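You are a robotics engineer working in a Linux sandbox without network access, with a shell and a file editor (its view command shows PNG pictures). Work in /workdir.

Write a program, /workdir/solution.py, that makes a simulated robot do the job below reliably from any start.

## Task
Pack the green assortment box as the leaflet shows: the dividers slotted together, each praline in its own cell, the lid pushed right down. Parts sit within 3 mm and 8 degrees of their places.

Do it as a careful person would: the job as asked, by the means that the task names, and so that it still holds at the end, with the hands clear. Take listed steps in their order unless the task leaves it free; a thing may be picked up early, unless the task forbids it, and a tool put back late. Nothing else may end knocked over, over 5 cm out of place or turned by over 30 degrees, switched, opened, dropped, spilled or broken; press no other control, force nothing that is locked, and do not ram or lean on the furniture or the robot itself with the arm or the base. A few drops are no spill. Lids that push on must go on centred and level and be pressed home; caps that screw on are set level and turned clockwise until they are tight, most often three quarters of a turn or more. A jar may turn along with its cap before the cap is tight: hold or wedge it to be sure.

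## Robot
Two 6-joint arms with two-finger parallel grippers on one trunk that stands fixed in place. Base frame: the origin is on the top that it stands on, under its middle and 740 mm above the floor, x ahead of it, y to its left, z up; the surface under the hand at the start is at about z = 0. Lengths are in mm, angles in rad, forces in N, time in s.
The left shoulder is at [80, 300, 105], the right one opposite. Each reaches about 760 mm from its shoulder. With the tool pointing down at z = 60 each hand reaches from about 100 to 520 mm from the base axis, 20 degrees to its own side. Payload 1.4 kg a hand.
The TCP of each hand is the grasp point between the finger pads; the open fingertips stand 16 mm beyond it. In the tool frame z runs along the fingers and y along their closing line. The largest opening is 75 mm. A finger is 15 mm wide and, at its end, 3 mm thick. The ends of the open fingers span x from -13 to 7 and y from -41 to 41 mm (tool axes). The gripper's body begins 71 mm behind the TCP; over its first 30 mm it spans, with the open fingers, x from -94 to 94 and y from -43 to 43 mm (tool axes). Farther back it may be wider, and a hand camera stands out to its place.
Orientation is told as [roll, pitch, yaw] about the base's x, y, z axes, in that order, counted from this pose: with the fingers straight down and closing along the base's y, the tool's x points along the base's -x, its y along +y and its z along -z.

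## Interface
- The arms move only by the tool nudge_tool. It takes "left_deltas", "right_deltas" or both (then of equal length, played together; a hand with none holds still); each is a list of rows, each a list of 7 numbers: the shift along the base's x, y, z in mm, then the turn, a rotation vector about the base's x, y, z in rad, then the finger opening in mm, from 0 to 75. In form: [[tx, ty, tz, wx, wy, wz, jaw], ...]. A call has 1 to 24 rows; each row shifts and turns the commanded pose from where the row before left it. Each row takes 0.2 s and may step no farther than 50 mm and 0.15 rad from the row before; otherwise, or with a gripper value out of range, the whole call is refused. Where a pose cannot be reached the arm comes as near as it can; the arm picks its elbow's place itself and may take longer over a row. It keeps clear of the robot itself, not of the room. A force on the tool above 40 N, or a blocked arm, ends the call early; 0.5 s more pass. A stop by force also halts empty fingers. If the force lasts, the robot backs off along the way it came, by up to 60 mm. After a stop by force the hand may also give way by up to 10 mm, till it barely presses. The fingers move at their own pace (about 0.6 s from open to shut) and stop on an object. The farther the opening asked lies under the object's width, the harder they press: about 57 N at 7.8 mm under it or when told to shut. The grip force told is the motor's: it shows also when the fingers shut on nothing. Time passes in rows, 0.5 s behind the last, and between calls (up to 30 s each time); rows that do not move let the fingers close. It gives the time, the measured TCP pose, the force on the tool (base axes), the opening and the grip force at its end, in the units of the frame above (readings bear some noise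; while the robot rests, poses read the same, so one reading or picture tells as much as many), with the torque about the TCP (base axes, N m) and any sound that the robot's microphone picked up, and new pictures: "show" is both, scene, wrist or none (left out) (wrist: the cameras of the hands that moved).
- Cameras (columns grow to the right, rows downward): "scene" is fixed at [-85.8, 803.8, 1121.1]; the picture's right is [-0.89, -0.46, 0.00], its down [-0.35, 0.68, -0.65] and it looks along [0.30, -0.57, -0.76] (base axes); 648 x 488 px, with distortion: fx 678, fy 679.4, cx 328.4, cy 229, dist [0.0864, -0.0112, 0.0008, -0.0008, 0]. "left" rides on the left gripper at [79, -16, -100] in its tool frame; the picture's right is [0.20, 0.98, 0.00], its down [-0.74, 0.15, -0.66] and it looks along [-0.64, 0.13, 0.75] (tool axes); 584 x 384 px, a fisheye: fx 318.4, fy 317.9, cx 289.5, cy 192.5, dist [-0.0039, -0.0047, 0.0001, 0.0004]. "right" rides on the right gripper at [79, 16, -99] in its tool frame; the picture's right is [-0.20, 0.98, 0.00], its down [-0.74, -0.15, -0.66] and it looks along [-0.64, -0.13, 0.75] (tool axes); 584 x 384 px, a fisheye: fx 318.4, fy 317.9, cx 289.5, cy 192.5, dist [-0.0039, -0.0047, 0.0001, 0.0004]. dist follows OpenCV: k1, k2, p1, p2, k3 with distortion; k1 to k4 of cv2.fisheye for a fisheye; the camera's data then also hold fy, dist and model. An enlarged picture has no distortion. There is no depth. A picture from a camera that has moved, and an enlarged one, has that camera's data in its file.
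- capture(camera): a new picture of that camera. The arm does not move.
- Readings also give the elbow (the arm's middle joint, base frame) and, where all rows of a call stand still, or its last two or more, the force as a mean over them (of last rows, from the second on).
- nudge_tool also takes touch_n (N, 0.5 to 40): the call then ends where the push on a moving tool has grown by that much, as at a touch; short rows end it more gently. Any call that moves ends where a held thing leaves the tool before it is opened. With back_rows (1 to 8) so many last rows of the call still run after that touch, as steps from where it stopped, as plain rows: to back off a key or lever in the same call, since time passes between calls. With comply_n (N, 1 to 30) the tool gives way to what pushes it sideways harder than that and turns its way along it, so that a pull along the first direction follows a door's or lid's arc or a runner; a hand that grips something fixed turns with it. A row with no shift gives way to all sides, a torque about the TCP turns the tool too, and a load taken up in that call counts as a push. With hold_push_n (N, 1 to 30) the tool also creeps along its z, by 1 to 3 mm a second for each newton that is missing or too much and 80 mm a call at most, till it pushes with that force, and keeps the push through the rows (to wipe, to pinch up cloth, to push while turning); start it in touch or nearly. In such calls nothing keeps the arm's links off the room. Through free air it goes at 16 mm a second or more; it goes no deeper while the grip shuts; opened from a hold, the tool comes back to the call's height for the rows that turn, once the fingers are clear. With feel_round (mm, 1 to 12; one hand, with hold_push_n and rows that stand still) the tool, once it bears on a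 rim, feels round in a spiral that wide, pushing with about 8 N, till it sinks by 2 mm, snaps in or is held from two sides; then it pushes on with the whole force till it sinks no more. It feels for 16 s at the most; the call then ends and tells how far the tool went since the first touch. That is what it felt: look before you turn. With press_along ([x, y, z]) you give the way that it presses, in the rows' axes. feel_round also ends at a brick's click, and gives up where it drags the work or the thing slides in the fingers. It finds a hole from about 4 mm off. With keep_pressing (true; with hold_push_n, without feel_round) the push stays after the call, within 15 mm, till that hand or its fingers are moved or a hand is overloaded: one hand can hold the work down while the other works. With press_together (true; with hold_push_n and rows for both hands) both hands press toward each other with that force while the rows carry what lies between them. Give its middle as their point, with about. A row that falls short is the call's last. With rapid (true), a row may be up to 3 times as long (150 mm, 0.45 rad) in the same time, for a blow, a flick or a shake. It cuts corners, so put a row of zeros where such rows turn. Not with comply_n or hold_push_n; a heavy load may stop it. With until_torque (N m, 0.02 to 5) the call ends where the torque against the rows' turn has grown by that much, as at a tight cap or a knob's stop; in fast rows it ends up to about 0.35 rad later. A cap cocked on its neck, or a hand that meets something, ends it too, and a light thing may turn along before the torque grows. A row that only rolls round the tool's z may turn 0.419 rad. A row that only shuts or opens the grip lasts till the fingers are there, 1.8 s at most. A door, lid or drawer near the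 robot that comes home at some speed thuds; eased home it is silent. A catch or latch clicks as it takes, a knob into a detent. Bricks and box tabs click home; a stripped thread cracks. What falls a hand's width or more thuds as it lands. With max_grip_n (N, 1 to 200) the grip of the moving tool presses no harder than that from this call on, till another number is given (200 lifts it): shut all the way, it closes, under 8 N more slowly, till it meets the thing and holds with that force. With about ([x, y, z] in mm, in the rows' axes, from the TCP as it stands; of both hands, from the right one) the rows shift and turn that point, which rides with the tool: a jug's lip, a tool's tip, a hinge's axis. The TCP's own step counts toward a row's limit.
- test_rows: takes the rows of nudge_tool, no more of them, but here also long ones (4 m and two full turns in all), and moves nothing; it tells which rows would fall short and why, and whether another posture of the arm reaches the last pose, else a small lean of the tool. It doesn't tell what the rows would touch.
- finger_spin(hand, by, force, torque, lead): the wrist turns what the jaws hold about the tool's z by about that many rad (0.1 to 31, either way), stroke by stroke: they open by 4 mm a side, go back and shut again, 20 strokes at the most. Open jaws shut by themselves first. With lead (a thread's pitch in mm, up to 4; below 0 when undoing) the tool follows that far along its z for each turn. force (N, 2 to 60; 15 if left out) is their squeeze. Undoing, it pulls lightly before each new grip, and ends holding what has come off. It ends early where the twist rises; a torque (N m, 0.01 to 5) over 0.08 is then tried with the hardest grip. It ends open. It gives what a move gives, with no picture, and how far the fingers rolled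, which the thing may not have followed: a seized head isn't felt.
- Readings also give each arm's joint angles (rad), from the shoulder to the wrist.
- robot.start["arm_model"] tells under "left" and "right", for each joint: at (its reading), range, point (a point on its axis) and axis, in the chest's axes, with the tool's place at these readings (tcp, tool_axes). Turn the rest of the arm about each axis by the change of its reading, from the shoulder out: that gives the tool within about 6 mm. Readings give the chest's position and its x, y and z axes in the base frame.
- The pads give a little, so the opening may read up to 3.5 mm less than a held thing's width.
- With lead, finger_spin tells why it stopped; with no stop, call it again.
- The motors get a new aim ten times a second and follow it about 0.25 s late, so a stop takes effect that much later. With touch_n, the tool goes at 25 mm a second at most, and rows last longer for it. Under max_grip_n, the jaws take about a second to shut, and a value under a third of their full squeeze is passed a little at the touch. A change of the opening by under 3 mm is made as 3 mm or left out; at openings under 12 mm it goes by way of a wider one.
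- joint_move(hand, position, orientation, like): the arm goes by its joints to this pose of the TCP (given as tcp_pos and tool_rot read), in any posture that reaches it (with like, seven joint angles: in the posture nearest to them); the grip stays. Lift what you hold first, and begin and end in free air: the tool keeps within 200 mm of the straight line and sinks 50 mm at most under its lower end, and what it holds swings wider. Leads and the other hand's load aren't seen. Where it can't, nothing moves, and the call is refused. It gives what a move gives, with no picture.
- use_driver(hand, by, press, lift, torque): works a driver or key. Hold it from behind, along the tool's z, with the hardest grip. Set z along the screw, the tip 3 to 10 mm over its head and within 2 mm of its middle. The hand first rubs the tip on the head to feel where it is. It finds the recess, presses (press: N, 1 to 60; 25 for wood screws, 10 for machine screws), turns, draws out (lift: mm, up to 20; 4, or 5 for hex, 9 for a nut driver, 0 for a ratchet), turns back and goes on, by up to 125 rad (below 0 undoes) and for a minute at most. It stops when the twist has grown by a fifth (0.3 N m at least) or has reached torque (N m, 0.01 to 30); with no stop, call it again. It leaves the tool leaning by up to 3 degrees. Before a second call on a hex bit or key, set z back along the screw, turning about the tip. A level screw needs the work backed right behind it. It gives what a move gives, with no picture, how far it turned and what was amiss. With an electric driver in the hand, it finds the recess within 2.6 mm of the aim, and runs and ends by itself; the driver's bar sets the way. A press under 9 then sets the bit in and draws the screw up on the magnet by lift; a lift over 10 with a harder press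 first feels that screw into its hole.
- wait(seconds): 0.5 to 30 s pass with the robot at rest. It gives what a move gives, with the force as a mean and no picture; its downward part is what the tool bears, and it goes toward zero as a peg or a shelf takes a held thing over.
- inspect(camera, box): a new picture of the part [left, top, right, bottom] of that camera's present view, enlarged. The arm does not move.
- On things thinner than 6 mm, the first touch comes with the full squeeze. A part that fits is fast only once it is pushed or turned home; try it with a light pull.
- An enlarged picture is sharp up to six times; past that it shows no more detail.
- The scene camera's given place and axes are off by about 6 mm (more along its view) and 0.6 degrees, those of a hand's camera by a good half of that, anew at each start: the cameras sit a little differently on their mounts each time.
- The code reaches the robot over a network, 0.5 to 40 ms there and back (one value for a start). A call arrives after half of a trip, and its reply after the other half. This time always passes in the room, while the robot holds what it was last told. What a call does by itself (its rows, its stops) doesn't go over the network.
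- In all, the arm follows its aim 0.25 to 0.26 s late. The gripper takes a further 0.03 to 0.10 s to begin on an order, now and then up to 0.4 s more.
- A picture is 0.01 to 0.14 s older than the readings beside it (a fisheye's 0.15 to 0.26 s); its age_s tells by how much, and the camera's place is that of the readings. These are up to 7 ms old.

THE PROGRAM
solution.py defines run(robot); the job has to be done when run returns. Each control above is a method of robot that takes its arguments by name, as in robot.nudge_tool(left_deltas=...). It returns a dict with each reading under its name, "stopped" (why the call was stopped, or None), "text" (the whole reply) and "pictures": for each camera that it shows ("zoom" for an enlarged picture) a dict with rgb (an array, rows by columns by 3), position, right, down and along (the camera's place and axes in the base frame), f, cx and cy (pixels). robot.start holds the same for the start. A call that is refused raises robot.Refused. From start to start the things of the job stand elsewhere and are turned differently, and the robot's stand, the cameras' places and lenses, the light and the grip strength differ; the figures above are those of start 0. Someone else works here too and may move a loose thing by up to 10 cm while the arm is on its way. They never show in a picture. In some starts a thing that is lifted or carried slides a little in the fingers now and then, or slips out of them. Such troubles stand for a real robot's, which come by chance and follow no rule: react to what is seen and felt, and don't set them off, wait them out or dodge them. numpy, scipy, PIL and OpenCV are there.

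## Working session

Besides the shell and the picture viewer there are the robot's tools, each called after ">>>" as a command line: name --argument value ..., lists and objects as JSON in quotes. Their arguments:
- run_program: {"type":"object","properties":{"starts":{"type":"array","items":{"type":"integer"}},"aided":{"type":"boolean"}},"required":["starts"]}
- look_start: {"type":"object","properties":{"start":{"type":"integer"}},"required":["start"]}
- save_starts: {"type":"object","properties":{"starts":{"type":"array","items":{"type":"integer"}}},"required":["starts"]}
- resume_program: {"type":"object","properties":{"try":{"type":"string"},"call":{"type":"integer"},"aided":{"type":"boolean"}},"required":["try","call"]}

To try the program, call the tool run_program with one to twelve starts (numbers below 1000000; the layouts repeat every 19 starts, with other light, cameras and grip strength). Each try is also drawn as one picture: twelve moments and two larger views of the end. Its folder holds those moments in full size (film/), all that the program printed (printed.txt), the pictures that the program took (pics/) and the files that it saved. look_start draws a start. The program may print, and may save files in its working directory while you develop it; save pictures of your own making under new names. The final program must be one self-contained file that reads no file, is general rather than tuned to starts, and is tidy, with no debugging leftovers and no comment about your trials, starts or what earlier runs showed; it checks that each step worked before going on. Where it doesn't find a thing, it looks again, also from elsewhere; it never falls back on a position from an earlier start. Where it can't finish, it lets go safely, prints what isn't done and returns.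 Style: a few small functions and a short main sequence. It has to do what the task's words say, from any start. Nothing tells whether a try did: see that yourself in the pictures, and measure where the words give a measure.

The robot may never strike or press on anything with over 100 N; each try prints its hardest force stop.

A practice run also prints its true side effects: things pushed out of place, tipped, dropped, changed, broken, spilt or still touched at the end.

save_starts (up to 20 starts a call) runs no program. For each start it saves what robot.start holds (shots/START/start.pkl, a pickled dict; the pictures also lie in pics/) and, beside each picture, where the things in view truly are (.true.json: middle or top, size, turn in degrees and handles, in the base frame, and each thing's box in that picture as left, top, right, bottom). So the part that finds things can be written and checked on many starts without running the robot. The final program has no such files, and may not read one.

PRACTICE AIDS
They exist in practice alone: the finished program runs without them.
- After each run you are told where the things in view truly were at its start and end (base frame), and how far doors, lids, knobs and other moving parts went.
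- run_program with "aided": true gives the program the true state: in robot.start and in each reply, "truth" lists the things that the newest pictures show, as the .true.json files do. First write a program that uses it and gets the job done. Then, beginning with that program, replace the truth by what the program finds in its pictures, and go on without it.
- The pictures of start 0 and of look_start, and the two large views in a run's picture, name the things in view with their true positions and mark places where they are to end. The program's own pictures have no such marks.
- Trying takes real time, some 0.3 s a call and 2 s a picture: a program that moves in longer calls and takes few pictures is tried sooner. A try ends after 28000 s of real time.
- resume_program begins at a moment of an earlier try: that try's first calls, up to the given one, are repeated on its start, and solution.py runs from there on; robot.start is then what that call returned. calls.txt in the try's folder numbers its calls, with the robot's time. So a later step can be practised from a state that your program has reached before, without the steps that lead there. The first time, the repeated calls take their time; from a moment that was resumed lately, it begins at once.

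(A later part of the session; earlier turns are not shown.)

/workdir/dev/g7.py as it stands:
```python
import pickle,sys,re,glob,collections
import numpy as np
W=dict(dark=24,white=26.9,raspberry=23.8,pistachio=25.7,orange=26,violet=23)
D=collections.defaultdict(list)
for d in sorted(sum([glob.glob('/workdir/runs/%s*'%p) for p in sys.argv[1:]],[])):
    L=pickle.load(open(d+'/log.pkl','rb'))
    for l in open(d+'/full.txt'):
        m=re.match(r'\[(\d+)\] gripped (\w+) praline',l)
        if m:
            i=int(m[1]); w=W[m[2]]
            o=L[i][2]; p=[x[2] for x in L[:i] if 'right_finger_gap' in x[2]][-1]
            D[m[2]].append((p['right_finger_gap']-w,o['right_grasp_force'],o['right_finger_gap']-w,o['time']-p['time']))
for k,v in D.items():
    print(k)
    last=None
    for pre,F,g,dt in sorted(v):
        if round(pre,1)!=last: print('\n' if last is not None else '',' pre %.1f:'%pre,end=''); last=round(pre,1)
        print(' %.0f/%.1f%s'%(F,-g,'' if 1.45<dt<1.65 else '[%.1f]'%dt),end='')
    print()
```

>>> run_program --starts '[66,62,47,80,81,82,83,84,85,86,87,88]' --aided true

```text
start 66: the program ran to its end; ended at 970 s after 887 calls; force stops 0; side effects: none; picture: runs/042_start66/film.png
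truly, at the start (base frame, mm): assortment box middle [280.0, -123.0, 11.0], turned 119.0 degrees; long divider middle [284.0, 166.0, 14.0], turned -94.0 degrees; short divider middle [204.0, 172.0, 14.0], turned -94.0 degrees; short divider middle [244.0, 169.0, 14.0], turned -94.0 degrees; dark praline middle [339.0, -345.0, 16.0], turned -62.0 degrees; white praline middle [273.0, -285.0, 16.0], turned -130.0 degrees; raspberry praline middle [339.0, -405.0, 16.0], turned -45.0 degrees; pistachio praline middle [273.0, -405.0, 16.0], turned -96.0 degrees; orange praline middle [339.0, -285.0, 16.0], turned -79.0 degrees; violet praline middle [273.0, -345.0, 16.0], turned -113.0 degrees; assortment box lid middle [383.0, 229.0, 32.0], turned -78.0 degrees; leaflet middle [514.0, -181.0, 133.0], turned -90.0 degrees; praline tray middle [306.0, -345.0, 4.0], turned -90.0 degrees; divider rack middle [279.0, 166.0, 5.0], turned -94.0 degrees
truly, at the end (base frame, mm): assortment box middle [219.0, -59.0, 11.0], turned 120.0 degrees; long divider middle [219.0, -59.0, 13.0], turned -60.0 degrees; short divider middle [228.0, -76.0, 13.0], turned -150.0 degrees; short divider middle [209.0, -42.0, 13.0], turned -150.0 degrees; dark praline middle [221.0, -101.0, 16.0], turned 121.0 degrees; white praline middle [202.0, -69.0, 16.0], turned -61.0 degrees; raspberry praline middle [183.0, -35.0, 16.0], turned 122.0 degrees; pistachio praline middle [255.0, -84.0, 16.0], turned 119.0 degrees; orange praline middle [236.0, -51.0, 16.0], turned 120.0 degrees; violet praline middle [217.0, -15.0, 16.0], turned -60.0 degrees; assortment box lid middle [218.0, -60.0, 29.0], turned -60.0 degrees; praline tray middle [306.0, -345.0, 4.0], turned -90.0 degrees; divider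 rack middle [280.0, 166.0, 5.0], turned -94.0 degrees; leaflet middle [514.0, -181.0, 133.0], turned -90.0 degrees
[575] RETRY the pistachio praline no longer lies as it did [ 278.4 -402.2   73.6]
Done: the box is packed and closed.

start 62: the program ran to its end; ended at 911 s after 793 calls; force stops 0; side effects: none; picture: runs/042_start62/film.png
truly, at the start (base frame, mm): assortment box middle [296.0, 121.0, 11.0], turned -51.0 degrees; long divider middle [290.0, 355.0, 14.0], turned -99.0 degrees; short divider middle [211.0, 368.0, 14.0], turned -99.0 degrees; short divider middle [250.0, 362.0, 14.0], turned -99.0 degrees; dark praline middle [339.0, -145.0, 16.0], turned -62.0 degrees; white praline middle [273.0, -85.0, 16.0], turned -130.0 degrees; raspberry praline middle [339.0, -205.0, 16.0], turned -45.0 degrees; pistachio praline middle [273.0, -205.0, 16.0], turned -96.0 degrees; orange praline middle [339.0, -85.0, 16.0], turned -79.0 degrees; violet praline middle [273.0, -145.0, 16.0], turned -113.0 degrees; assortment box lid middle [396.0, 395.0, 33.0], turned -3.0 degrees; divider rack middle [285.0, 356.0, 5.0], turned -99.0 degrees; praline tray middle [306.0, -145.0, 4.0], turned -90.0 degrees; leaflet middle [531.0, 11.0, 133.0], turned -96.0 degrees
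truly, at the end (base frame, mm): assortment box middle [210.0, 53.0, 11.0], turned -50.0 degrees; long divider middle [210.0, 53.0, 13.0], turned 130.0 degrees; short divider middle [223.0, 38.0, 13.0], turned 40.0 degrees; short divider middle [198.0, 67.0, 13.0], turned 40.0 degrees; dark praline middle [220.0, 12.0, 16.0], turned 130.0 degrees; white praline middle [197.0, 40.0, 16.0], turned -50.0 degrees; raspberry praline middle [171.0, 69.0, 16.0], turned 131.0 degrees; pistachio praline middle [250.0, 35.0, 16.0], turned -51.0 degrees; orange praline middle [226.0, 66.0, 16.0], turned -50.0 degrees; violet praline middle [201.0, 94.0, 16.0], turned -50.0 degrees; assortment box lid middle [211.0, 52.0, 29.0], turned -50.0 degrees; divider rack middle [286.0, 356.0, 5.0], turned -99.0 degrees; praline tray middle [306.0, -145.0, 4.0], turned -90.0 degrees; leaflet middle [531.0, 11.0, 133.0], turned -96.0 degrees
[263] RETRY the box no longer lies as it did [ 271.2 -270.6  136. ]
Done: the box is packed and closed.

start 47: the program ran to its end; ended at 994 s after 900 calls; force stops 0; side effects: none; picture: runs/042_start47/film.png
truly, at the start (base frame, mm): assortment box middle [280.0, -123.0, 11.0], turned 119.0 degrees; long divider middle [284.0, 166.0, 14.0], turned -94.0 degrees; short divider middle [204.0, 172.0, 14.0], turned -94.0 degrees; short divider middle [244.0, 169.0, 14.0], turned -94.0 degrees; dark praline middle [339.0, -345.0, 16.0], turned -62.0 degrees; white praline middle [273.0, -285.0, 16.0], turned -130.0 degrees; raspberry praline middle [339.0, -405.0, 16.0], turned -45.0 degrees; pistachio praline middle [273.0, -405.0, 16.0], turned -96.0 degrees; orange praline middle [339.0, -285.0, 16.0], turned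 -79.0 degrees; violet praline middle [273.0, -345.0, 16.0], turned -113.0 degrees; assortment box lid middle [383.0, 229.0, 32.0], turned -78.0 degrees; leaflet middle [512.0, -180.0, 133.0], turned -90.0 degrees; praline tray middle [306.0, -345.0, 4.0], turned -90.0 degrees; divider rack middle [279.0, 166.0, 5.0], turned -94.0 degrees
truly, at the end (base frame, mm): assortment box middle [216.0, -56.0, 11.0], turned 120.0 degrees; long divider middle [216.0, -56.0, 13.0], turned -60.0 degrees; short divider middle [226.0, -72.0, 13.0], turned -150.0 degrees; short divider middle [207.0, -39.0, 13.0], turned -150.0 degrees; dark praline middle [219.0, -98.0, 16.0], turned 120.0 degrees; white praline middle [199.0, -64.0, 16.0], turned -63.0 degrees; raspberry praline middle [180.0, -32.0, 16.0], turned 121.0 degrees; pistachio praline middle [253.0, -80.0, 16.0], turned 118.0 degrees; orange praline middle [234.0, -46.0, 16.0], turned 119.0 degrees; violet praline middle [214.0, -12.0, 16.0], turned -60.0 degrees; assortment box lid middle [215.0, -56.0, 29.0], turned -60.0 degrees; praline tray middle [306.0, -345.0, 4.0], turned -90.0 degrees; divider rack middle [280.0, 166.0, 5.0], turned -94.0 degrees; leaflet middle [512.0, -180.0, 133.0], turned -90.0 degrees
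Done: the box is packed and closed.

start 80: the program ran to its end; ended at 954 s after 922 calls; force stops 0; side effects: none; picture: runs/042_start80/film.png
truly, at the start (base frame, mm): assortment box middle [229.0, -77.0, 11.0], turned -7.0 degrees; long divider middle [311.0, 195.0, 14.0], turned -90.0 degrees; short divider middle [231.0, 195.0, 14.0], turned -90.0 degrees; short divider middle [271.0, 195.0, 14.0], turned -90.0 degrees; dark praline middle [339.0, -295.0, 16.0], turned -62.0 degrees; white praline middle [273.0, -235.0, 16.0], turned -130.0 degrees; raspberry praline middle [339.0, -355.0, 16.0], turned -45.0 degrees; pistachio praline middle [273.0, -355.0, 16.0], turned -96.0 degrees; orange praline middle [339.0, -235.0, 16.0], turned -79.0 degrees; violet praline middle [273.0, -295.0, 16.0], turned -113.0 degrees; assortment box lid middle [372.0, 195.0, 35.0], turned -90.0 degrees; praline tray middle [306.0, -295.0, 4.0], turned -90.0 degrees; divider rack middle [306.0, 195.0, 5.0], turned -90.0 degrees; leaflet middle [557.0, -134.0, 133.0], turned -78.0 degrees
truly, at the end (base frame, mm): assortment box middle [211.0, -37.0, 11.0], turned -8.0 degrees; long divider middle [210.0, -37.0, 13.0], turned -8.0 degrees; short divider middle [229.0, -40.0, 13.0], turned -97.0 degrees; short divider middle [191.0, -34.0, 13.0], turned -98.0 degrees; dark praline middle [176.0, -13.0, 16.0], turned -8.0 degrees; white praline middle [214.0, -18.0, 16.0], turned 172.0 degrees; raspberry praline middle [250.0, -23.0, 16.0], turned -11.0 degrees; pistachio praline middle [169.0, -50.0, 16.0], turned -9.0 degrees; orange praline middle [208.0, -56.0, 16.0], turned 172.0 degrees; violet praline middle [246.0, -62.0, 16.0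], turned 172.0 degrees; assortment box lid middle [211.0, -37.0, 29.0], turned -9.0 degrees; praline tray middle [306.0, -295.0, 4.0], turned -90.0 degrees; divider rack middle [308.0, 195.0, 5.0], turned -90.0 degrees; leaflet middle [557.0, -134.0, 133.0], turned -78.0 degrees
[623] RETRY the pistachio praline no longer lies as it did [ 265.7 -346.6   72.5]
[855] RETRY the fingers hold nothing [311.6 112.7 112.7]
Done: the box is packed and closed.

start 81: the program ran to its end; ended at 888 s after 815 calls; force stops 0; side effects: none; picture: runs/042_start81/film.png
truly, at the start (base frame, mm): assortment box middle [296.0, 121.0, 11.0], turned -51.0 degrees; long divider middle [290.0, 355.0, 14.0], turned -99.0 degrees; short divider middle [211.0, 368.0, 14.0], turned -99.0 degrees; short divider middle [250.0, 362.0, 14.0], turned -99.0 degrees; dark praline middle [339.0, -145.0, 16.0], turned -62.0 degrees; white praline middle [273.0, -85.0, 16.0], turned -130.0 degrees; raspberry praline middle [339.0, -205.0, 16.0], turned -45.0 degrees; pistachio praline middle [273.0, -205.0, 16.0], turned -96.0 degrees; orange praline middle [339.0, -85.0, 16.0], turned -79.0 degrees; violet praline middle [273.0, -145.0, 16.0], turned -113.0 degrees; assortment box lid middle [396.0, 395.0, 33.0], turned -3.0 degrees; divider rack middle [285.0, 356.0, 5.0], turned -99.0 degrees; praline tray middle [306.0, -145.0, 4.0], turned -90.0 degrees; leaflet middle [531.0, 11.0, 133.0], turned -96.0 degrees
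truly, at the end (base frame, mm): assortment box middle [210.0, 51.0, 11.0], turned -51.0 degrees; long divider middle [210.0, 51.0, 13.0], turned 129.0 degrees; short divider middle [222.0, 36.0, 13.0], turned 39.0 degrees; short divider middle [198.0, 65.0, 13.0], turned 39.0 degrees; dark praline middle [219.0, 10.0, 16.0], turned 130.0 degrees; white praline middle [195.0, 39.0, 16.0], turned -50.0 degrees; raspberry praline middle [172.0, 69.0, 16.0], turned 129.0 degrees; pistachio praline middle [249.0, 34.0, 16.0], turned -51.0 degrees; orange praline middle [226.0, 63.0, 16.0], turned -51.0 degrees; violet praline middle [201.0, 94.0, 16.0], turned -50.0 degrees; assortment box lid middle [210.0, 50.0, 29.0], turned -51.0 degrees; divider rack middle [285.0, 356.0, 5.0], turned -99.0 degrees; praline tray middle [306.0, -145.0, 4.0], turned -90.0 degrees; leaflet middle [531.0, 11.0, 133.0], turned -96.0 degrees
Done: the box is packed and closed.

start 82: the program ran to its end; ended at 792 s after 683 calls; force stops 0; side effects: none; picture: runs/042_start82/film.png
truly, at the start (base frame, mm): assortment box middle [319.0, 54.0, 11.0], turned 150.0 degrees; long divider middle [280.0, 304.0, 14.0], turned -118.0 degrees; short divider middle [210.0, 342.0, 14.0], turned -118.0 degrees; short divider middle [245.0, 323.0, 14.0], turned -118.0 degrees; dark praline middle [340.0, -174.0, 16.0], turned -64.0 degrees; white praline middle [276.0, -112.0, 16.0], turned -132.0 degrees; raspberry praline middle [338.0, -234.0, 16.0], turned -47.0 degrees; pistachio praline middle [272.0, -232.0, 16.0], turned -98.0 degrees; orange praline middle [342.0, -114.0, 16.0], turned -81.0 degrees; violet praline middle [274.0, -172.0, 16.0], turned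 -115.0 degrees; assortment box lid middle [334.0, 275.0, 35.0], turned -118.0 degrees; divider rack middle [276.0, 306.0, 5.0], turned -118.0 degrees; praline tray middle [307.0, -173.0, 4.0], turned -92.0 degrees; leaflet middle [552.0, 120.0, 133.0], turned -96.0 degrees
truly, at the end (base frame, mm): assortment box middle [207.0, 47.0, 11.0], turned 151.0 degrees; long divider middle [207.0, 47.0, 13.0], turned 151.0 degrees; short divider middle [224.0, 37.0, 13.0], turned 61.0 degrees; short divider middle [191.0, 55.0, 13.0], turned 61.0 degrees; dark praline middle [232.0, 13.0, 16.0], turned 151.0 degrees; white praline middle [199.0, 30.0, 16.0], turned -29.0 degrees; raspberry praline middle [165.0, 49.0, 16.0], turned 149.0 degrees; pistachio praline middle [250.0, 45.0, 16.0], turned -29.0 degrees; orange praline middle [217.0, 64.0, 16.0], turned -29.0 degrees; violet praline middle [183.0, 82.0, 16.0], turned -28.0 degrees; assortment box lid middle [207.0, 46.0, 29.0], turned 151.0 degrees; divider rack middle [275.0, 306.0, 5.0], turned -118.0 degrees; praline tray middle [307.0, -173.0, 4.0], turned -92.0 degrees; leaflet middle [552.0, 120.0, 133.0], turned -96.0 degrees
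[312] RETRY the white praline no longer lies as it did [ 273.8 -112.4   81.7]
Done: the box is packed and closed.

start 83: the program ran to its end; ended at 856 s after 756 calls; force stops 0; side effects: none; picture: runs/042_start83/film.png
truly, at the start (base frame, mm): assortment box middle [319.0, 69.0, 11.0], turned 59.0 degrees; long divider middle [291.0, 343.0, 14.0], turned -82.0 degrees; short divider middle [212.0, 333.0, 14.0], turned -82.0 degrees; short divider middle [251.0, 338.0, 14.0], turned -82.0 degrees; dark praline middle [337.0, -142.0, 16.0], turned -65.0 degrees; white praline middle [275.0, -78.0, 16.0], turned -133.0 degrees; raspberry praline middle [334.0, -201.0, 16.0], turned -48.0 degrees; pistachio praline middle [268.0, -198.0, 16.0], turned -99.0 degrees; orange praline middle [341.0, -82.0, 16.0], turned -82.0 degrees; violet praline middle [272.0, -138.0, 16.0], turned -116.0 degrees; assortment box lid middle [351.0, 352.0, 35.0], turned -82.0 degrees; divider rack middle [286.0, 343.0, 5.0], turned -82.0 degrees; praline tray middle [304.0, -140.0, 4.0], turned -93.0 degrees; leaflet middle [567.0, 6.0, 133.0], turned -80.0 degrees
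truly, at the end (base frame, mm): assortment box middle [197.0, 27.0, 11.0], turned 59.0 degrees; long divider middle [197.0, 27.0, 13.0], turned 59.0 degrees; short divider middle [188.0, 11.0, 13.0], turned 149.0 degrees; short divider middle [207.0, 43.0, 13.0], turned 149.0 degrees; dark praline middle [161.0, 5.0, 16.0], turned 59.0 degrees; white praline middle [181.0, 38.0, 16.0], turned -121.0 degrees; raspberry praline middle [200.0, 70.0, 16.0], turned 59.0 degrees; pistachio praline middle [193.0, -16.0, 16.0], turned -121.0 degrees; orange praline middle [215.0, 17.0, 16.0], turned -120.0 degrees; violet praline middle [234.0, 51.0, 16.0], turned -120.0 degrees; assortment box lid middle [197.0, 26.0, 29.0], turned 59.0 degrees; divider rack middle [287.0, 343.0, 5.0], turned -82.0 degrees; praline tray middle [304.0, -140.0, 4.0], turned -93.0 degrees; leaflet middle [567.0, 6.0, 133.0], turned -80.0 degrees
[417] RETRY the dark praline no longer lies as it did [ 328.9 -136.2   77.7]
Done: the box is packed and closed.

start 84: the program ran to its end; ended at 821 s after 782 calls; force stops 0; side effects: none; picture: runs/042_start84/film.png
truly, at the start (base frame, mm): assortment box middle [249.0, -59.0, 11.0], turned -148.0 degrees; long divider middle [248.0, 226.0, 14.0], turned -83.0 degrees; short divider middle [168.0, 217.0, 14.0], turned -83.0 degrees; short divider middle [208.0, 222.0, 14.0], turned -83.0 degrees; dark praline middle [274.0, -301.0, 16.0], turned -76.0 degrees; white praline middle [224.0, -227.0, 16.0], turned -144.0 degrees; raspberry praline middle [260.0, -359.0, 16.0], turned -59.0 degrees; pistachio praline middle [196.0, -343.0, 16.0], turned -110.0 degrees; orange praline middle [289.0, -242.0,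 16.0], turned -93.0 degrees; violet praline middle [210.0, -285.0, 16.0], turned -127.0 degrees; assortment box lid middle [327.0, 260.0, 35.0], turned -72.0 degrees; praline tray middle [242.0, -293.0, 4.0], turned -104.0 degrees; divider rack middle [243.0, 226.0, 5.0], turned -83.0 degrees; leaflet middle [509.0, -78.0, 133.0], turned -99.0 degrees; roof rack middle [91.0, -320.0, -182.0], turned -90.0 degrees; wall rack middle [91.0, 220.0, -182.0], turned -90.0 degrees
truly, at the end (base frame, mm): assortment box middle [209.0, -23.0, 11.0], turned -148.0 degrees; long divider middle [208.0, -23.0, 13.0], turned -148.0 degrees; short divider middle [192.0, -33.0, 13.0], turned -57.0 degrees; short divider middle [224.0, -13.0, 13.0], turned -58.0 degrees; dark praline middle [166.0, -27.0, 16.0], turned 33.0 degrees; white praline middle [196.0, -8.0, 16.0], turned -150.0 degrees; raspberry praline middle [230.0, 14.0, 16.0], turned 32.0 degrees; pistachio praline middle [185.0, -61.0, 16.0], turned -147.0 degrees; orange praline middle [217.0, -39.0, 16.0], turned -147.0 degrees; violet praline middle [250.0, -20.0, 16.0], turned -148.0 degrees; assortment box lid middle [208.0, -23.0, 29.0], turned -148.0 degrees; praline tray middle [242.0, -293.0, 4.0], turned -104.0 degrees; divider rack middle [243.0, 226.0, 5.0], turned -83.0 degrees; leaflet middle [509.0, -78.0, 133.0], turned -99.0 degrees; roof rack middle [91.0, -320.0, -182.0], turned -90.0 degrees; wall rack middle [91.0, 220.0, -182.0], turned -90.0 degrees
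Done: the box is packed and closed.

start 85: the program ran to its end; ended at 883 s after 762 calls; force stops 0; side effects: none; picture: runs/042_start85/film.png
truly, at the start (base frame, mm): assortment box middle [280.0, -123.0, 11.0], turned 119.0 degrees; long divider middle [284.0, 166.0, 14.0], turned -94.0 degrees; short divider middle [204.0, 172.0, 14.0], turned -94.0 degrees; short divider middle [244.0, 169.0, 14.0], turned -94.0 degrees; dark praline middle [339.0, -345.0, 16.0], turned -62.0 degrees; white praline middle [273.0, -285.0, 16.0], turned -130.0 degrees; raspberry praline middle [339.0, -405.0, 16.0], turned -45.0 degrees; pistachio praline middle [273.0, -405.0, 16.0], turned -96.0 degrees; orange praline middle [339.0, -285.0, 16.0], turned -79.0 degrees; violet praline middle [273.0, -345.0, 16.0], turned -113.0 degrees; assortment box lid middle [383.0, 229.0, 32.0], turned -78.0 degrees; leaflet middle [512.0, -180.0, 133.0], turned -90.0 degrees; praline tray middle [306.0, -345.0, 4.0], turned -90.0 degrees; divider rack middle [279.0, 166.0, 5.0], turned -94.0 degrees
truly, at the end (base frame, mm): assortment box middle [216.0, -59.0, 11.0], turned 120.0 degrees; long divider middle [216.0, -58.0, 13.0], turned -60.0 degrees; short divider middle [226.0, -75.0, 13.0], turned -150.0 degrees; short divider middle [206.0, -41.0, 13.0], turned -150.0 degrees; dark praline middle [218.0, -101.0, 16.0], turned 120.0 degrees; white praline middle [199.0, -67.0, 16.0], turned -65.0 degrees; raspberry praline middle [181.0, -35.0, 16.0], turned 121.0 degrees; pistachio praline middle [251.0, -81.0, 16.0], turned 119.0 degrees; orange praline middle [233.0, -48.0, 16.0], turned 119.0 degrees; violet praline middle [214.0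, -15.0, 16.0], turned -60.0 degrees; assortment box lid middle [216.0, -58.0, 29.0], turned -61.0 degrees; praline tray middle [306.0, -345.0, 4.0], turned -90.0 degrees; divider rack middle [281.0, 166.0, 5.0], turned -94.0 degrees; leaflet middle [512.0, -180.0, 133.0], turned -90.0 degrees
Done: the box is packed and closed.

start 86: the program ran to its end; ended at 719 s after 621 calls; force stops 0; side effects: none; picture: runs/042_start86/film.png
truly, at the start (base frame, mm): assortment box middle [267.0, 14.0, 11.0], turned 130.0 degrees; long divider middle [305.0, 285.0, 14.0], turned -116.0 degrees; short divider middle [233.0, 320.0, 14.0], turned -116.0 degrees; short divider middle [269.0, 302.0, 14.0], turned -116.0 degrees; dark praline middle [332.0, -242.0, 16.0], turned -68.0 degrees; white praline middle [273.0, -175.0, 16.0], turned -136.0 degrees; raspberry praline middle [326.0, -302.0, 16.0], turned -51.0 degrees; pistachio praline middle [260.0, -294.0, 16.0], turned -102.0 degrees; orange praline middle [339.0, -182.0, 16.0], turned -85.0 degrees; violet praline middle [267.0, -235.0, 16.0], turned -119.0 degrees; assortment box lid middle [360.0, 259.0, 35.0], turned -116.0 degrees; divider rack middle [301.0, 287.0, 5.0], turned -116.0 degrees; praline tray middle [300.0, -238.0, 4.0], turned -96.0 degrees; leaflet middle [511.0, -85.0, 133.0], turned -89.0 degrees
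truly, at the end (base frame, mm): assortment box middle [267.0, 14.0, 11.0], turned 130.0 degrees; long divider middle [267.0, 15.0, 13.0], turned 130.0 degrees; short divider middle [279.0, 0.0, 13.0], turned 40.0 degrees; short divider middle [254.0, 30.0, 13.0], turned 40.0 degrees; dark praline middle [277.0, -27.0, 16.0], turned 131.0 degrees; white praline middle [253.0, 2.0, 16.0], turned -50.0 degrees; raspberry praline middle [227.0, 31.0, 16.0], turned 130.0 degrees; pistachio praline middle [306.0, -3.0, 16.0], turned -50.0 degrees; orange praline middle [282.0, 28.0, 16.0], turned -50.0 degrees; violet praline middle [257.0, 56.0, 16.0], turned -49.0 degrees; assortment box lid middle [267.0, 14.0, 29.0], turned 130.0 degrees; divider rack middle [300.0, 287.0, 5.0], turned -116.0 degrees; praline tray middle [300.0, -238.0, 4.0], turned -96.0 degrees; leaflet middle [511.0, -85.0, 133.0], turned -89.0 degrees
[429] RETRY the orange praline no longer lies as it did [ 339.2 -177.2   79.5]
Done: the box is packed and closed.

start 87: the program ran to its end; ended at 708 s after 641 calls; force stops 0; side effects: none; picture: runs/042_start87/film.png
truly, at the start (base frame, mm): assortment box middle [239.0, -3.0, 11.0], turned -72.0 degrees; long divider middle [311.0, 245.0, 14.0], turned -90.0 degrees; short divider middle [231.0, 245.0, 14.0], turned -90.0 degrees; short divider middle [271.0, 245.0, 14.0], turned -90.0 degrees; dark praline middle [331.0, -230.0, 16.0], turned -68.0 degrees; white praline middle [271.0, -164.0, 16.0], turned -136.0 degrees; raspberry praline middle [325.0, -289.0, 16.0], turned -51.0 degrees; pistachio praline middle [259.0, -283.0, 16.0], turned -102.0 degrees; orange praline middle [336.0, -170.0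, 16.0], turned -85.0 degrees; violet praline middle [265.0, -223.0, 16.0], turned -119.0 degrees; assortment box lid middle [385.0, 166.0, 33.0], turned -95.0 degrees; divider rack middle [306.0, 245.0, 5.0], turned -90.0 degrees; praline tray middle [298.0, -226.0, 4.0], turned -96.0 degrees; leaflet middle [555.0, 34.0, 133.0], turned -89.0 degrees; wall rack middle [141.0, 270.0, -182.0], turned -90.0 degrees; roof rack middle [141.0, -270.0, -182.0], turned -90.0 degrees
truly, at the end (base frame, mm): assortment box middle [240.0, -3.0, 11.0], turned -72.0 degrees; long divider middle [240.0, -3.0, 13.0], turned -72.0 degrees; short divider middle [246.0, -21.0, 13.0], turned 18.0 degrees; short divider middle [234.0, 15.0, 13.0], turned 18.0 degrees; dark praline middle [234.0, -45.0, 16.0], turned 108.0 degrees; white praline middle [222.0, -9.0, 16.0], turned -71.0 degrees; raspberry praline middle [209.0, 28.0, 16.0], turned 109.0 degrees; pistachio praline middle [270.0, -34.0, 16.0], turned -73.0 degrees; orange praline middle [258.0, 3.0, 16.0], turned -72.0 degrees; violet praline middle [247.0, 39.0, 16.0], turned -73.0 degrees; assortment box lid middle [240.0, -3.0, 29.0], turned -72.0 degrees; divider rack middle [309.0, 245.0, 5.0], turned -90.0 degrees; praline tray middle [298.0, -226.0, 4.0], turned -96.0 degrees; roof rack middle [141.0, -270.0, -182.0], turned -90.0 degrees; wall rack middle [141.0, 270.0, -182.0], turned -90.0 degrees; leaflet middle [555.0, 34.0, 133.0], turned -89.0 degrees
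[436] RETRY the orange praline no longer lies as it did [ 332.8 -171.8   47.8]
Done: the box is packed and closed.

start 88: the program ran to its end; ended at 844 s after 743 calls; force stops 0; side effects: none; picture: runs/042_start88/film.png
truly, at the start (base frame, mm): assortment box middle [304.0, 2.0, 11.0], turned -47.0 degrees; long divider middle [297.0, 266.0, 14.0], turned -100.0 degrees; short divider middle [219.0, 280.0, 14.0], turned -100.0 degrees; short divider middle [258.0, 273.0, 14.0], turned -100.0 degrees; dark praline middle [339.0, -245.0, 16.0], turned -62.0 degrees; white praline middle [273.0, -185.0, 16.0], turned -130.0 degrees; raspberry praline middle [339.0, -305.0, 16.0], turned -45.0 degrees; pistachio praline middle [273.0, -305.0, 16.0], turned -96.0 degrees; orange praline middle [339.0, -185.0, 16.0], turned -79.0 degrees; violet praline middle [273.0, -245.0, 16.0], turned -113.0 degrees; assortment box lid middle [403.0, 298.0, 34.0], turned -161.0 degrees; divider rack middle [292.0, 267.0, 5.0], turned -100.0 degrees; praline tray middle [306.0, -245.0, 4.0], turned -90.0 degrees; leaflet middle [568.0, -22.0, 133.0], turned -90.0 degrees
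truly, at the end (base frame, mm): assortment box middle [204.0, 4.0, 11.0], turned -47.0 degrees; long divider middle [204.0, 5.0, 13.0], turned 133.0 degrees; short divider middle [217.0, -9.0, 13.0], turned 43.0 degrees; short divider middle [191.0, 18.0, 13.0], turned 43.0 degrees; dark praline middle [217.0, -35.0, 16.0], turned 135.0 degrees; white praline middle [191.0, -8.0, 16.0], turned -46.0 degrees; raspberry praline middle [164.0, 19.0, 16.0], turned 132.0 degrees; pistachio praline middle [244.0, -11.0, 16.0], turned -47.0 degrees; orange praline middle [219.0, 17.0, 16.0], turned -46.0 degrees; violet praline middle [192.0, 46.0, 16.0], turned -45.0 degrees; assortment box lid middle [204.0, 5.0, 29.0], turned 133.0 degrees; divider rack middle [287.0, 268.0, 5.0], turned -100.0 degrees; praline tray middle [306.0, -245.0, 4.0], turned -90.0 degrees; leaflet middle [568.0, -22.0, 133.0], turned -90.0 degrees
[107] RETRY the fingers don't get round the short divider [255.4 290.2  25.7]
Done: the box is packed and closed.
```

```bash
cd /workdir && python3 dev/g7.py 042 && grep -h " gap " runs/042_*/full.txt | grep -v "in box\|gripped\|FINAL\|STOPPED" | wc -l; grep -h "gripped.*praline" runs/042_*/full.txt | wc -l; ls start0/pics shots | head -50
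```

```text
raspberry
  pre 2.9: 8/2.2[1.2]
  pre 3.1: 7/2.4[1.1] 7/2.0[1.2] 7/2.0[1.1] 7/2.0[1.2]
  pre 3.2: 7/2.3[1.1] 8/2.0[1.2] 8/2.2[1.1] 8/2.1[1.1] 8/2.0[1.1] 8/2.0[1.1]
  pre 3.3: 6/1.7[1.1]
white
  pre 2.5: 8/2.3
  pre 2.8: 7/2.3[1.2]
  pre 3.0: 8/2.2[1.2]
  pre 3.1: 5/1.8[0.9] 7/2.1[1.1] 7/1.9[1.1] 7/2.1[1.1] 7/2.1[1.1] 7/2.3[1.1]
  pre 3.2: 7/1.9[1.1] 7/2.2[1.1] 7/2.3[1.1]
dark
  pre 2.5: 9/2.4[1.1]
  pre 2.6: 9/2.3[1.2] 9/2.2[1.1] 9/2.2[1.1]
  pre 2.7: 9/2.2[1.1] 9/2.2[1.1] 10/2.2[1.2]
  pre 2.8: 8/2.2[1.1] 9/2.2[1.1] 10/2.2[1.1]
  pre 2.9: 6/2.2[0.9] 8/1.9[1.2]
  pre 3.0: 8/2.2[1.1] 9/2.2[1.1]
pistachio
  pre 2.4: 7/1.9 8/1.9[1.7]
  pre 2.5: 7/2.0
  pre 2.7: 8/1.9
  pre 2.8: 7/2.0[0.9]
  pre 3.0: 11/2.0[1.1]
  pre 3.1: 10/2.0[1.1] 10/2.0[1.1]
  pre 3.2: 8/1.9[1.2] 9/1.9[1.2] 10/2.2[1.1]
  pre 3.3: 9/2.0[1.1] 10/1.9[1.1] 10/1.9[1.1]
orange
  pre 2.4: 8/2.4[1.1]
  pre 2.5: 7/2.6[1.1]
  pre 2.6: 8/2.4[1.2]
  pre 2.8: 8/2.5[1.2]
  pre 2.9: 7/2.2[1.1] 8/2.2[1.1]
  pre 3.0: 7/2.3[1.1] 7/2.3[1.2] 7/2.2[1.1] 8/2.3[1.1] 8/2.2[1.1]
  pre 3.1: 7/2.0[1.1]
violet
  pre 2.8: 8/2.5[1.2]
  pre 2.9: 8/2.2[1.2] 8/2.1[1.1] 8/1.9[1.1] 8/2.2[1.1]
  pre 3.0: 8/2.1[1.2] 8/2.3[1.1] 8/2.1[1.1] 9/2.1[1.1] 9/2.0[1.2]
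  pre 3.1: 8/1.9[1.1] 8/2.2[1.1]
95
76
shots:
0
1
10
11
12
13
14
15
16
17
18
19
2
3
4
5
6
7
8
9

start0/pics:
000_left.json
000_left.png
000_right.json
000_right.png
000_scene.json
000_scene.png
```

View /workdir/runs/042_start62/film.png

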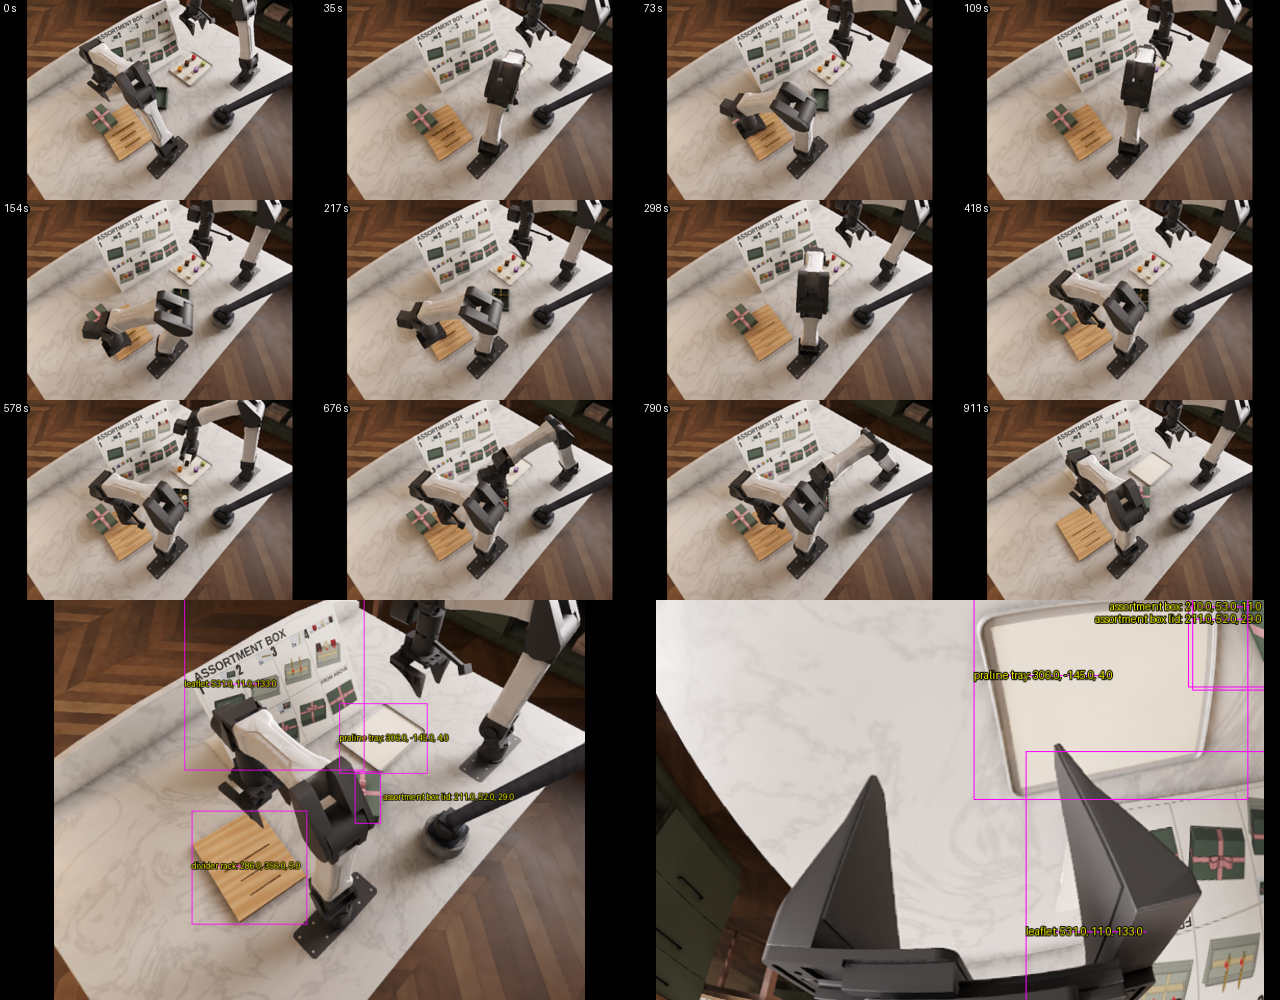

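```bash
cd /workdir && ls shots/3 shots/3/pics && python3 - <<'E'
import json,glob
print(json.dumps(json.load(open(glob.glob('shots/3/pics/*scene.true.json')[0])))[:2500])
E
ls tmp | head -80
```

```text
shots/3:
pics
start.pkl

shots/3/pics:
000_left.json
000_left.png
000_left.true.json
000_right.json
000_right.png
000_right.true.json
000_scene.json
000_scene.png
000_scene.true.json
{"time_s": 0.0, "things": [{"name": "assortment box", "centre": [278.0, -2.0, 11.0], "size": [127.0, 89.0, 21.0], "yaw": -70.0, "tilt": 0, "foot_top_z": [0.0, 21.0], "box": [320, 266, 355, 304]}, {"name": "long divider", "centre": [283.0, 239.0, 14.0], "size": [111.0, 2.0, 17.0], "yaw": -73.0, "tilt": 0, "foot_top_z": [5.0, 22.0], "box": [224, 314, 255, 353]}, {"name": "short divider", "centre": [206.0, 217.0, 14.0], "size": [73.0, 2.0, 17.0], "yaw": -73.0, "tilt": 0, "foot_top_z": [5.0, 22.0], "box": [276, 337, 286, 356]}, {"name": "short divider", "centre": [245.0, 228.0, 14.0], "size": [73.0, 2.0, 17.0], "yaw": -73.0, "tilt": 0, "foot_top_z": [5.0, 22.0], "box": [252, 322, 272, 351]}, {"name": "dark praline", "centre": [333.0, -239.0, 16.0], "size": [24.0, 24.0, 24.0], "yaw": -68.0, "tilt": 0, "foot_top_z": [4.0, 28.0], "box": [360, 232, 373, 246]}, {"name": "white praline", "centre": [273.0, -173.0, 16.0], "size": [27.0, 27.0, 24.0], "yaw": -136.0, "tilt": 0, "foot_top_z": [4.0, 28.0], "box": [368, 247, 381, 262]}, {"name": "raspberry praline", "centre": [327.0, -299.0, 16.0], "size": [26.0, 24.0, 24.0], "yaw": -51.0, "tilt": 0, "foot_top_z": [4.0, 28.0], "box": [377, 225, 388, 238]}, {"name": "pistachio praline", "centre": [261.0, -293.0, 16.0], "size": [28.0, 24.0, 24.0], "yaw": -102.0, "tilt": 0, "foot_top_z": [4.0, 28.0], "box": [400, 232, 413, 245]}, {"name": "orange praline", "centre":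 [339.0, -180.0, 16.0], "size": [26.0, 26.0, 24.0], "yaw": -85.0, "tilt": 0, "foot_top_z": [4.0, 28.0], "box": [344, 239, 356, 254]}, {"name": "violet praline", "centre": [268.0, -233.0, 16.0], "size": [29.0, 23.0, 24.0], "yaw": -119.0, "tilt": 0, "foot_top_z": [4.0, 28.0], "box": [384, 239, 398, 254]}, {"name": "assortment box lid", "centre": [342.0, 257.0, 35.0], "size": [126.0, 88.0, 50.0], "yaw": -73.0, "tilt": 0, "foot_top_z": [10.0, 61.0], "box": [162, 293, 247, 353]}, {"name": "praline tray", "centre": [300.0, -236.0, 4.0], "size": [200.0, 160.0, 8.0], "yaw": -96.0, "tilt": 0, "foot_top_z": [0.0, 8.0], "box": [324, 226, 432, 271]}, {"name": "divider rack", "centre": [278.0, 238.0, 5.0], "size": [170.0, 220.0, 10.0], "yaw": -73.0, "tilt": 0, "foot_top_z": [0.0, 10.0], "box": [156, 310, 298, 380]}, {"name": "leaflet", "centre": [524.0, -21.0, 133.0], "size": [420.0, 193.0, 265.0], "yaw": -90.0, "tilt": 0, "foot_top_z": [0.0, 265.0], "box": [128, 126, 330, 303]}, {"name": "roof rack", "centre": [141.0, -270.0, -182.0], "size": [180.0, 300.0, 16.0], "yaw": -90.0,
a.png
a.py
b.png
b.py
c.png
col.pkl
g3.txt
hunt.pkl
hunt_res.pkl
lid.pkl
m0.png
m1.png
m2.png
m3.png
o1
o2
o3
old_sol.py
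res.pkl
solution_023.py
wide.pkl
wide_res.pkl
```

```bash
cd /workdir && python3 - <<'E'
import json,glob,cv2,numpy as np
tiles=[]
for s in range(19):
    t=json.load(open(f'shots/{s}/pics/000_scene.true.json'))
    im=cv2.imread(f'shots/{s}/pics/000_scene.png')
    b=[x for x in t['things'] if x['name']=='leaflet']
    if not b: print(s,'none'); continue
    l,tp,r,bt=[int(v) for v in b[0]['box']]
    c=im[max(tp,0):bt,max(l,0):r]
    c=cv2.resize(c,(400,380),interpolation=cv2.INTER_CUBIC)
    cv2.putText(c,str(s),(5,25),0,1,(0,0,255),2)
    tiles.append(c)
while len(tiles)%5: tiles.append(np.zeros_like(tiles[0]))
cv2.imwrite('tmp/a.png',np.vstack([np.hstack(tiles[i:i+5]) for i in range(0,len(tiles),5)]))
E
```

```text
(no output)
```

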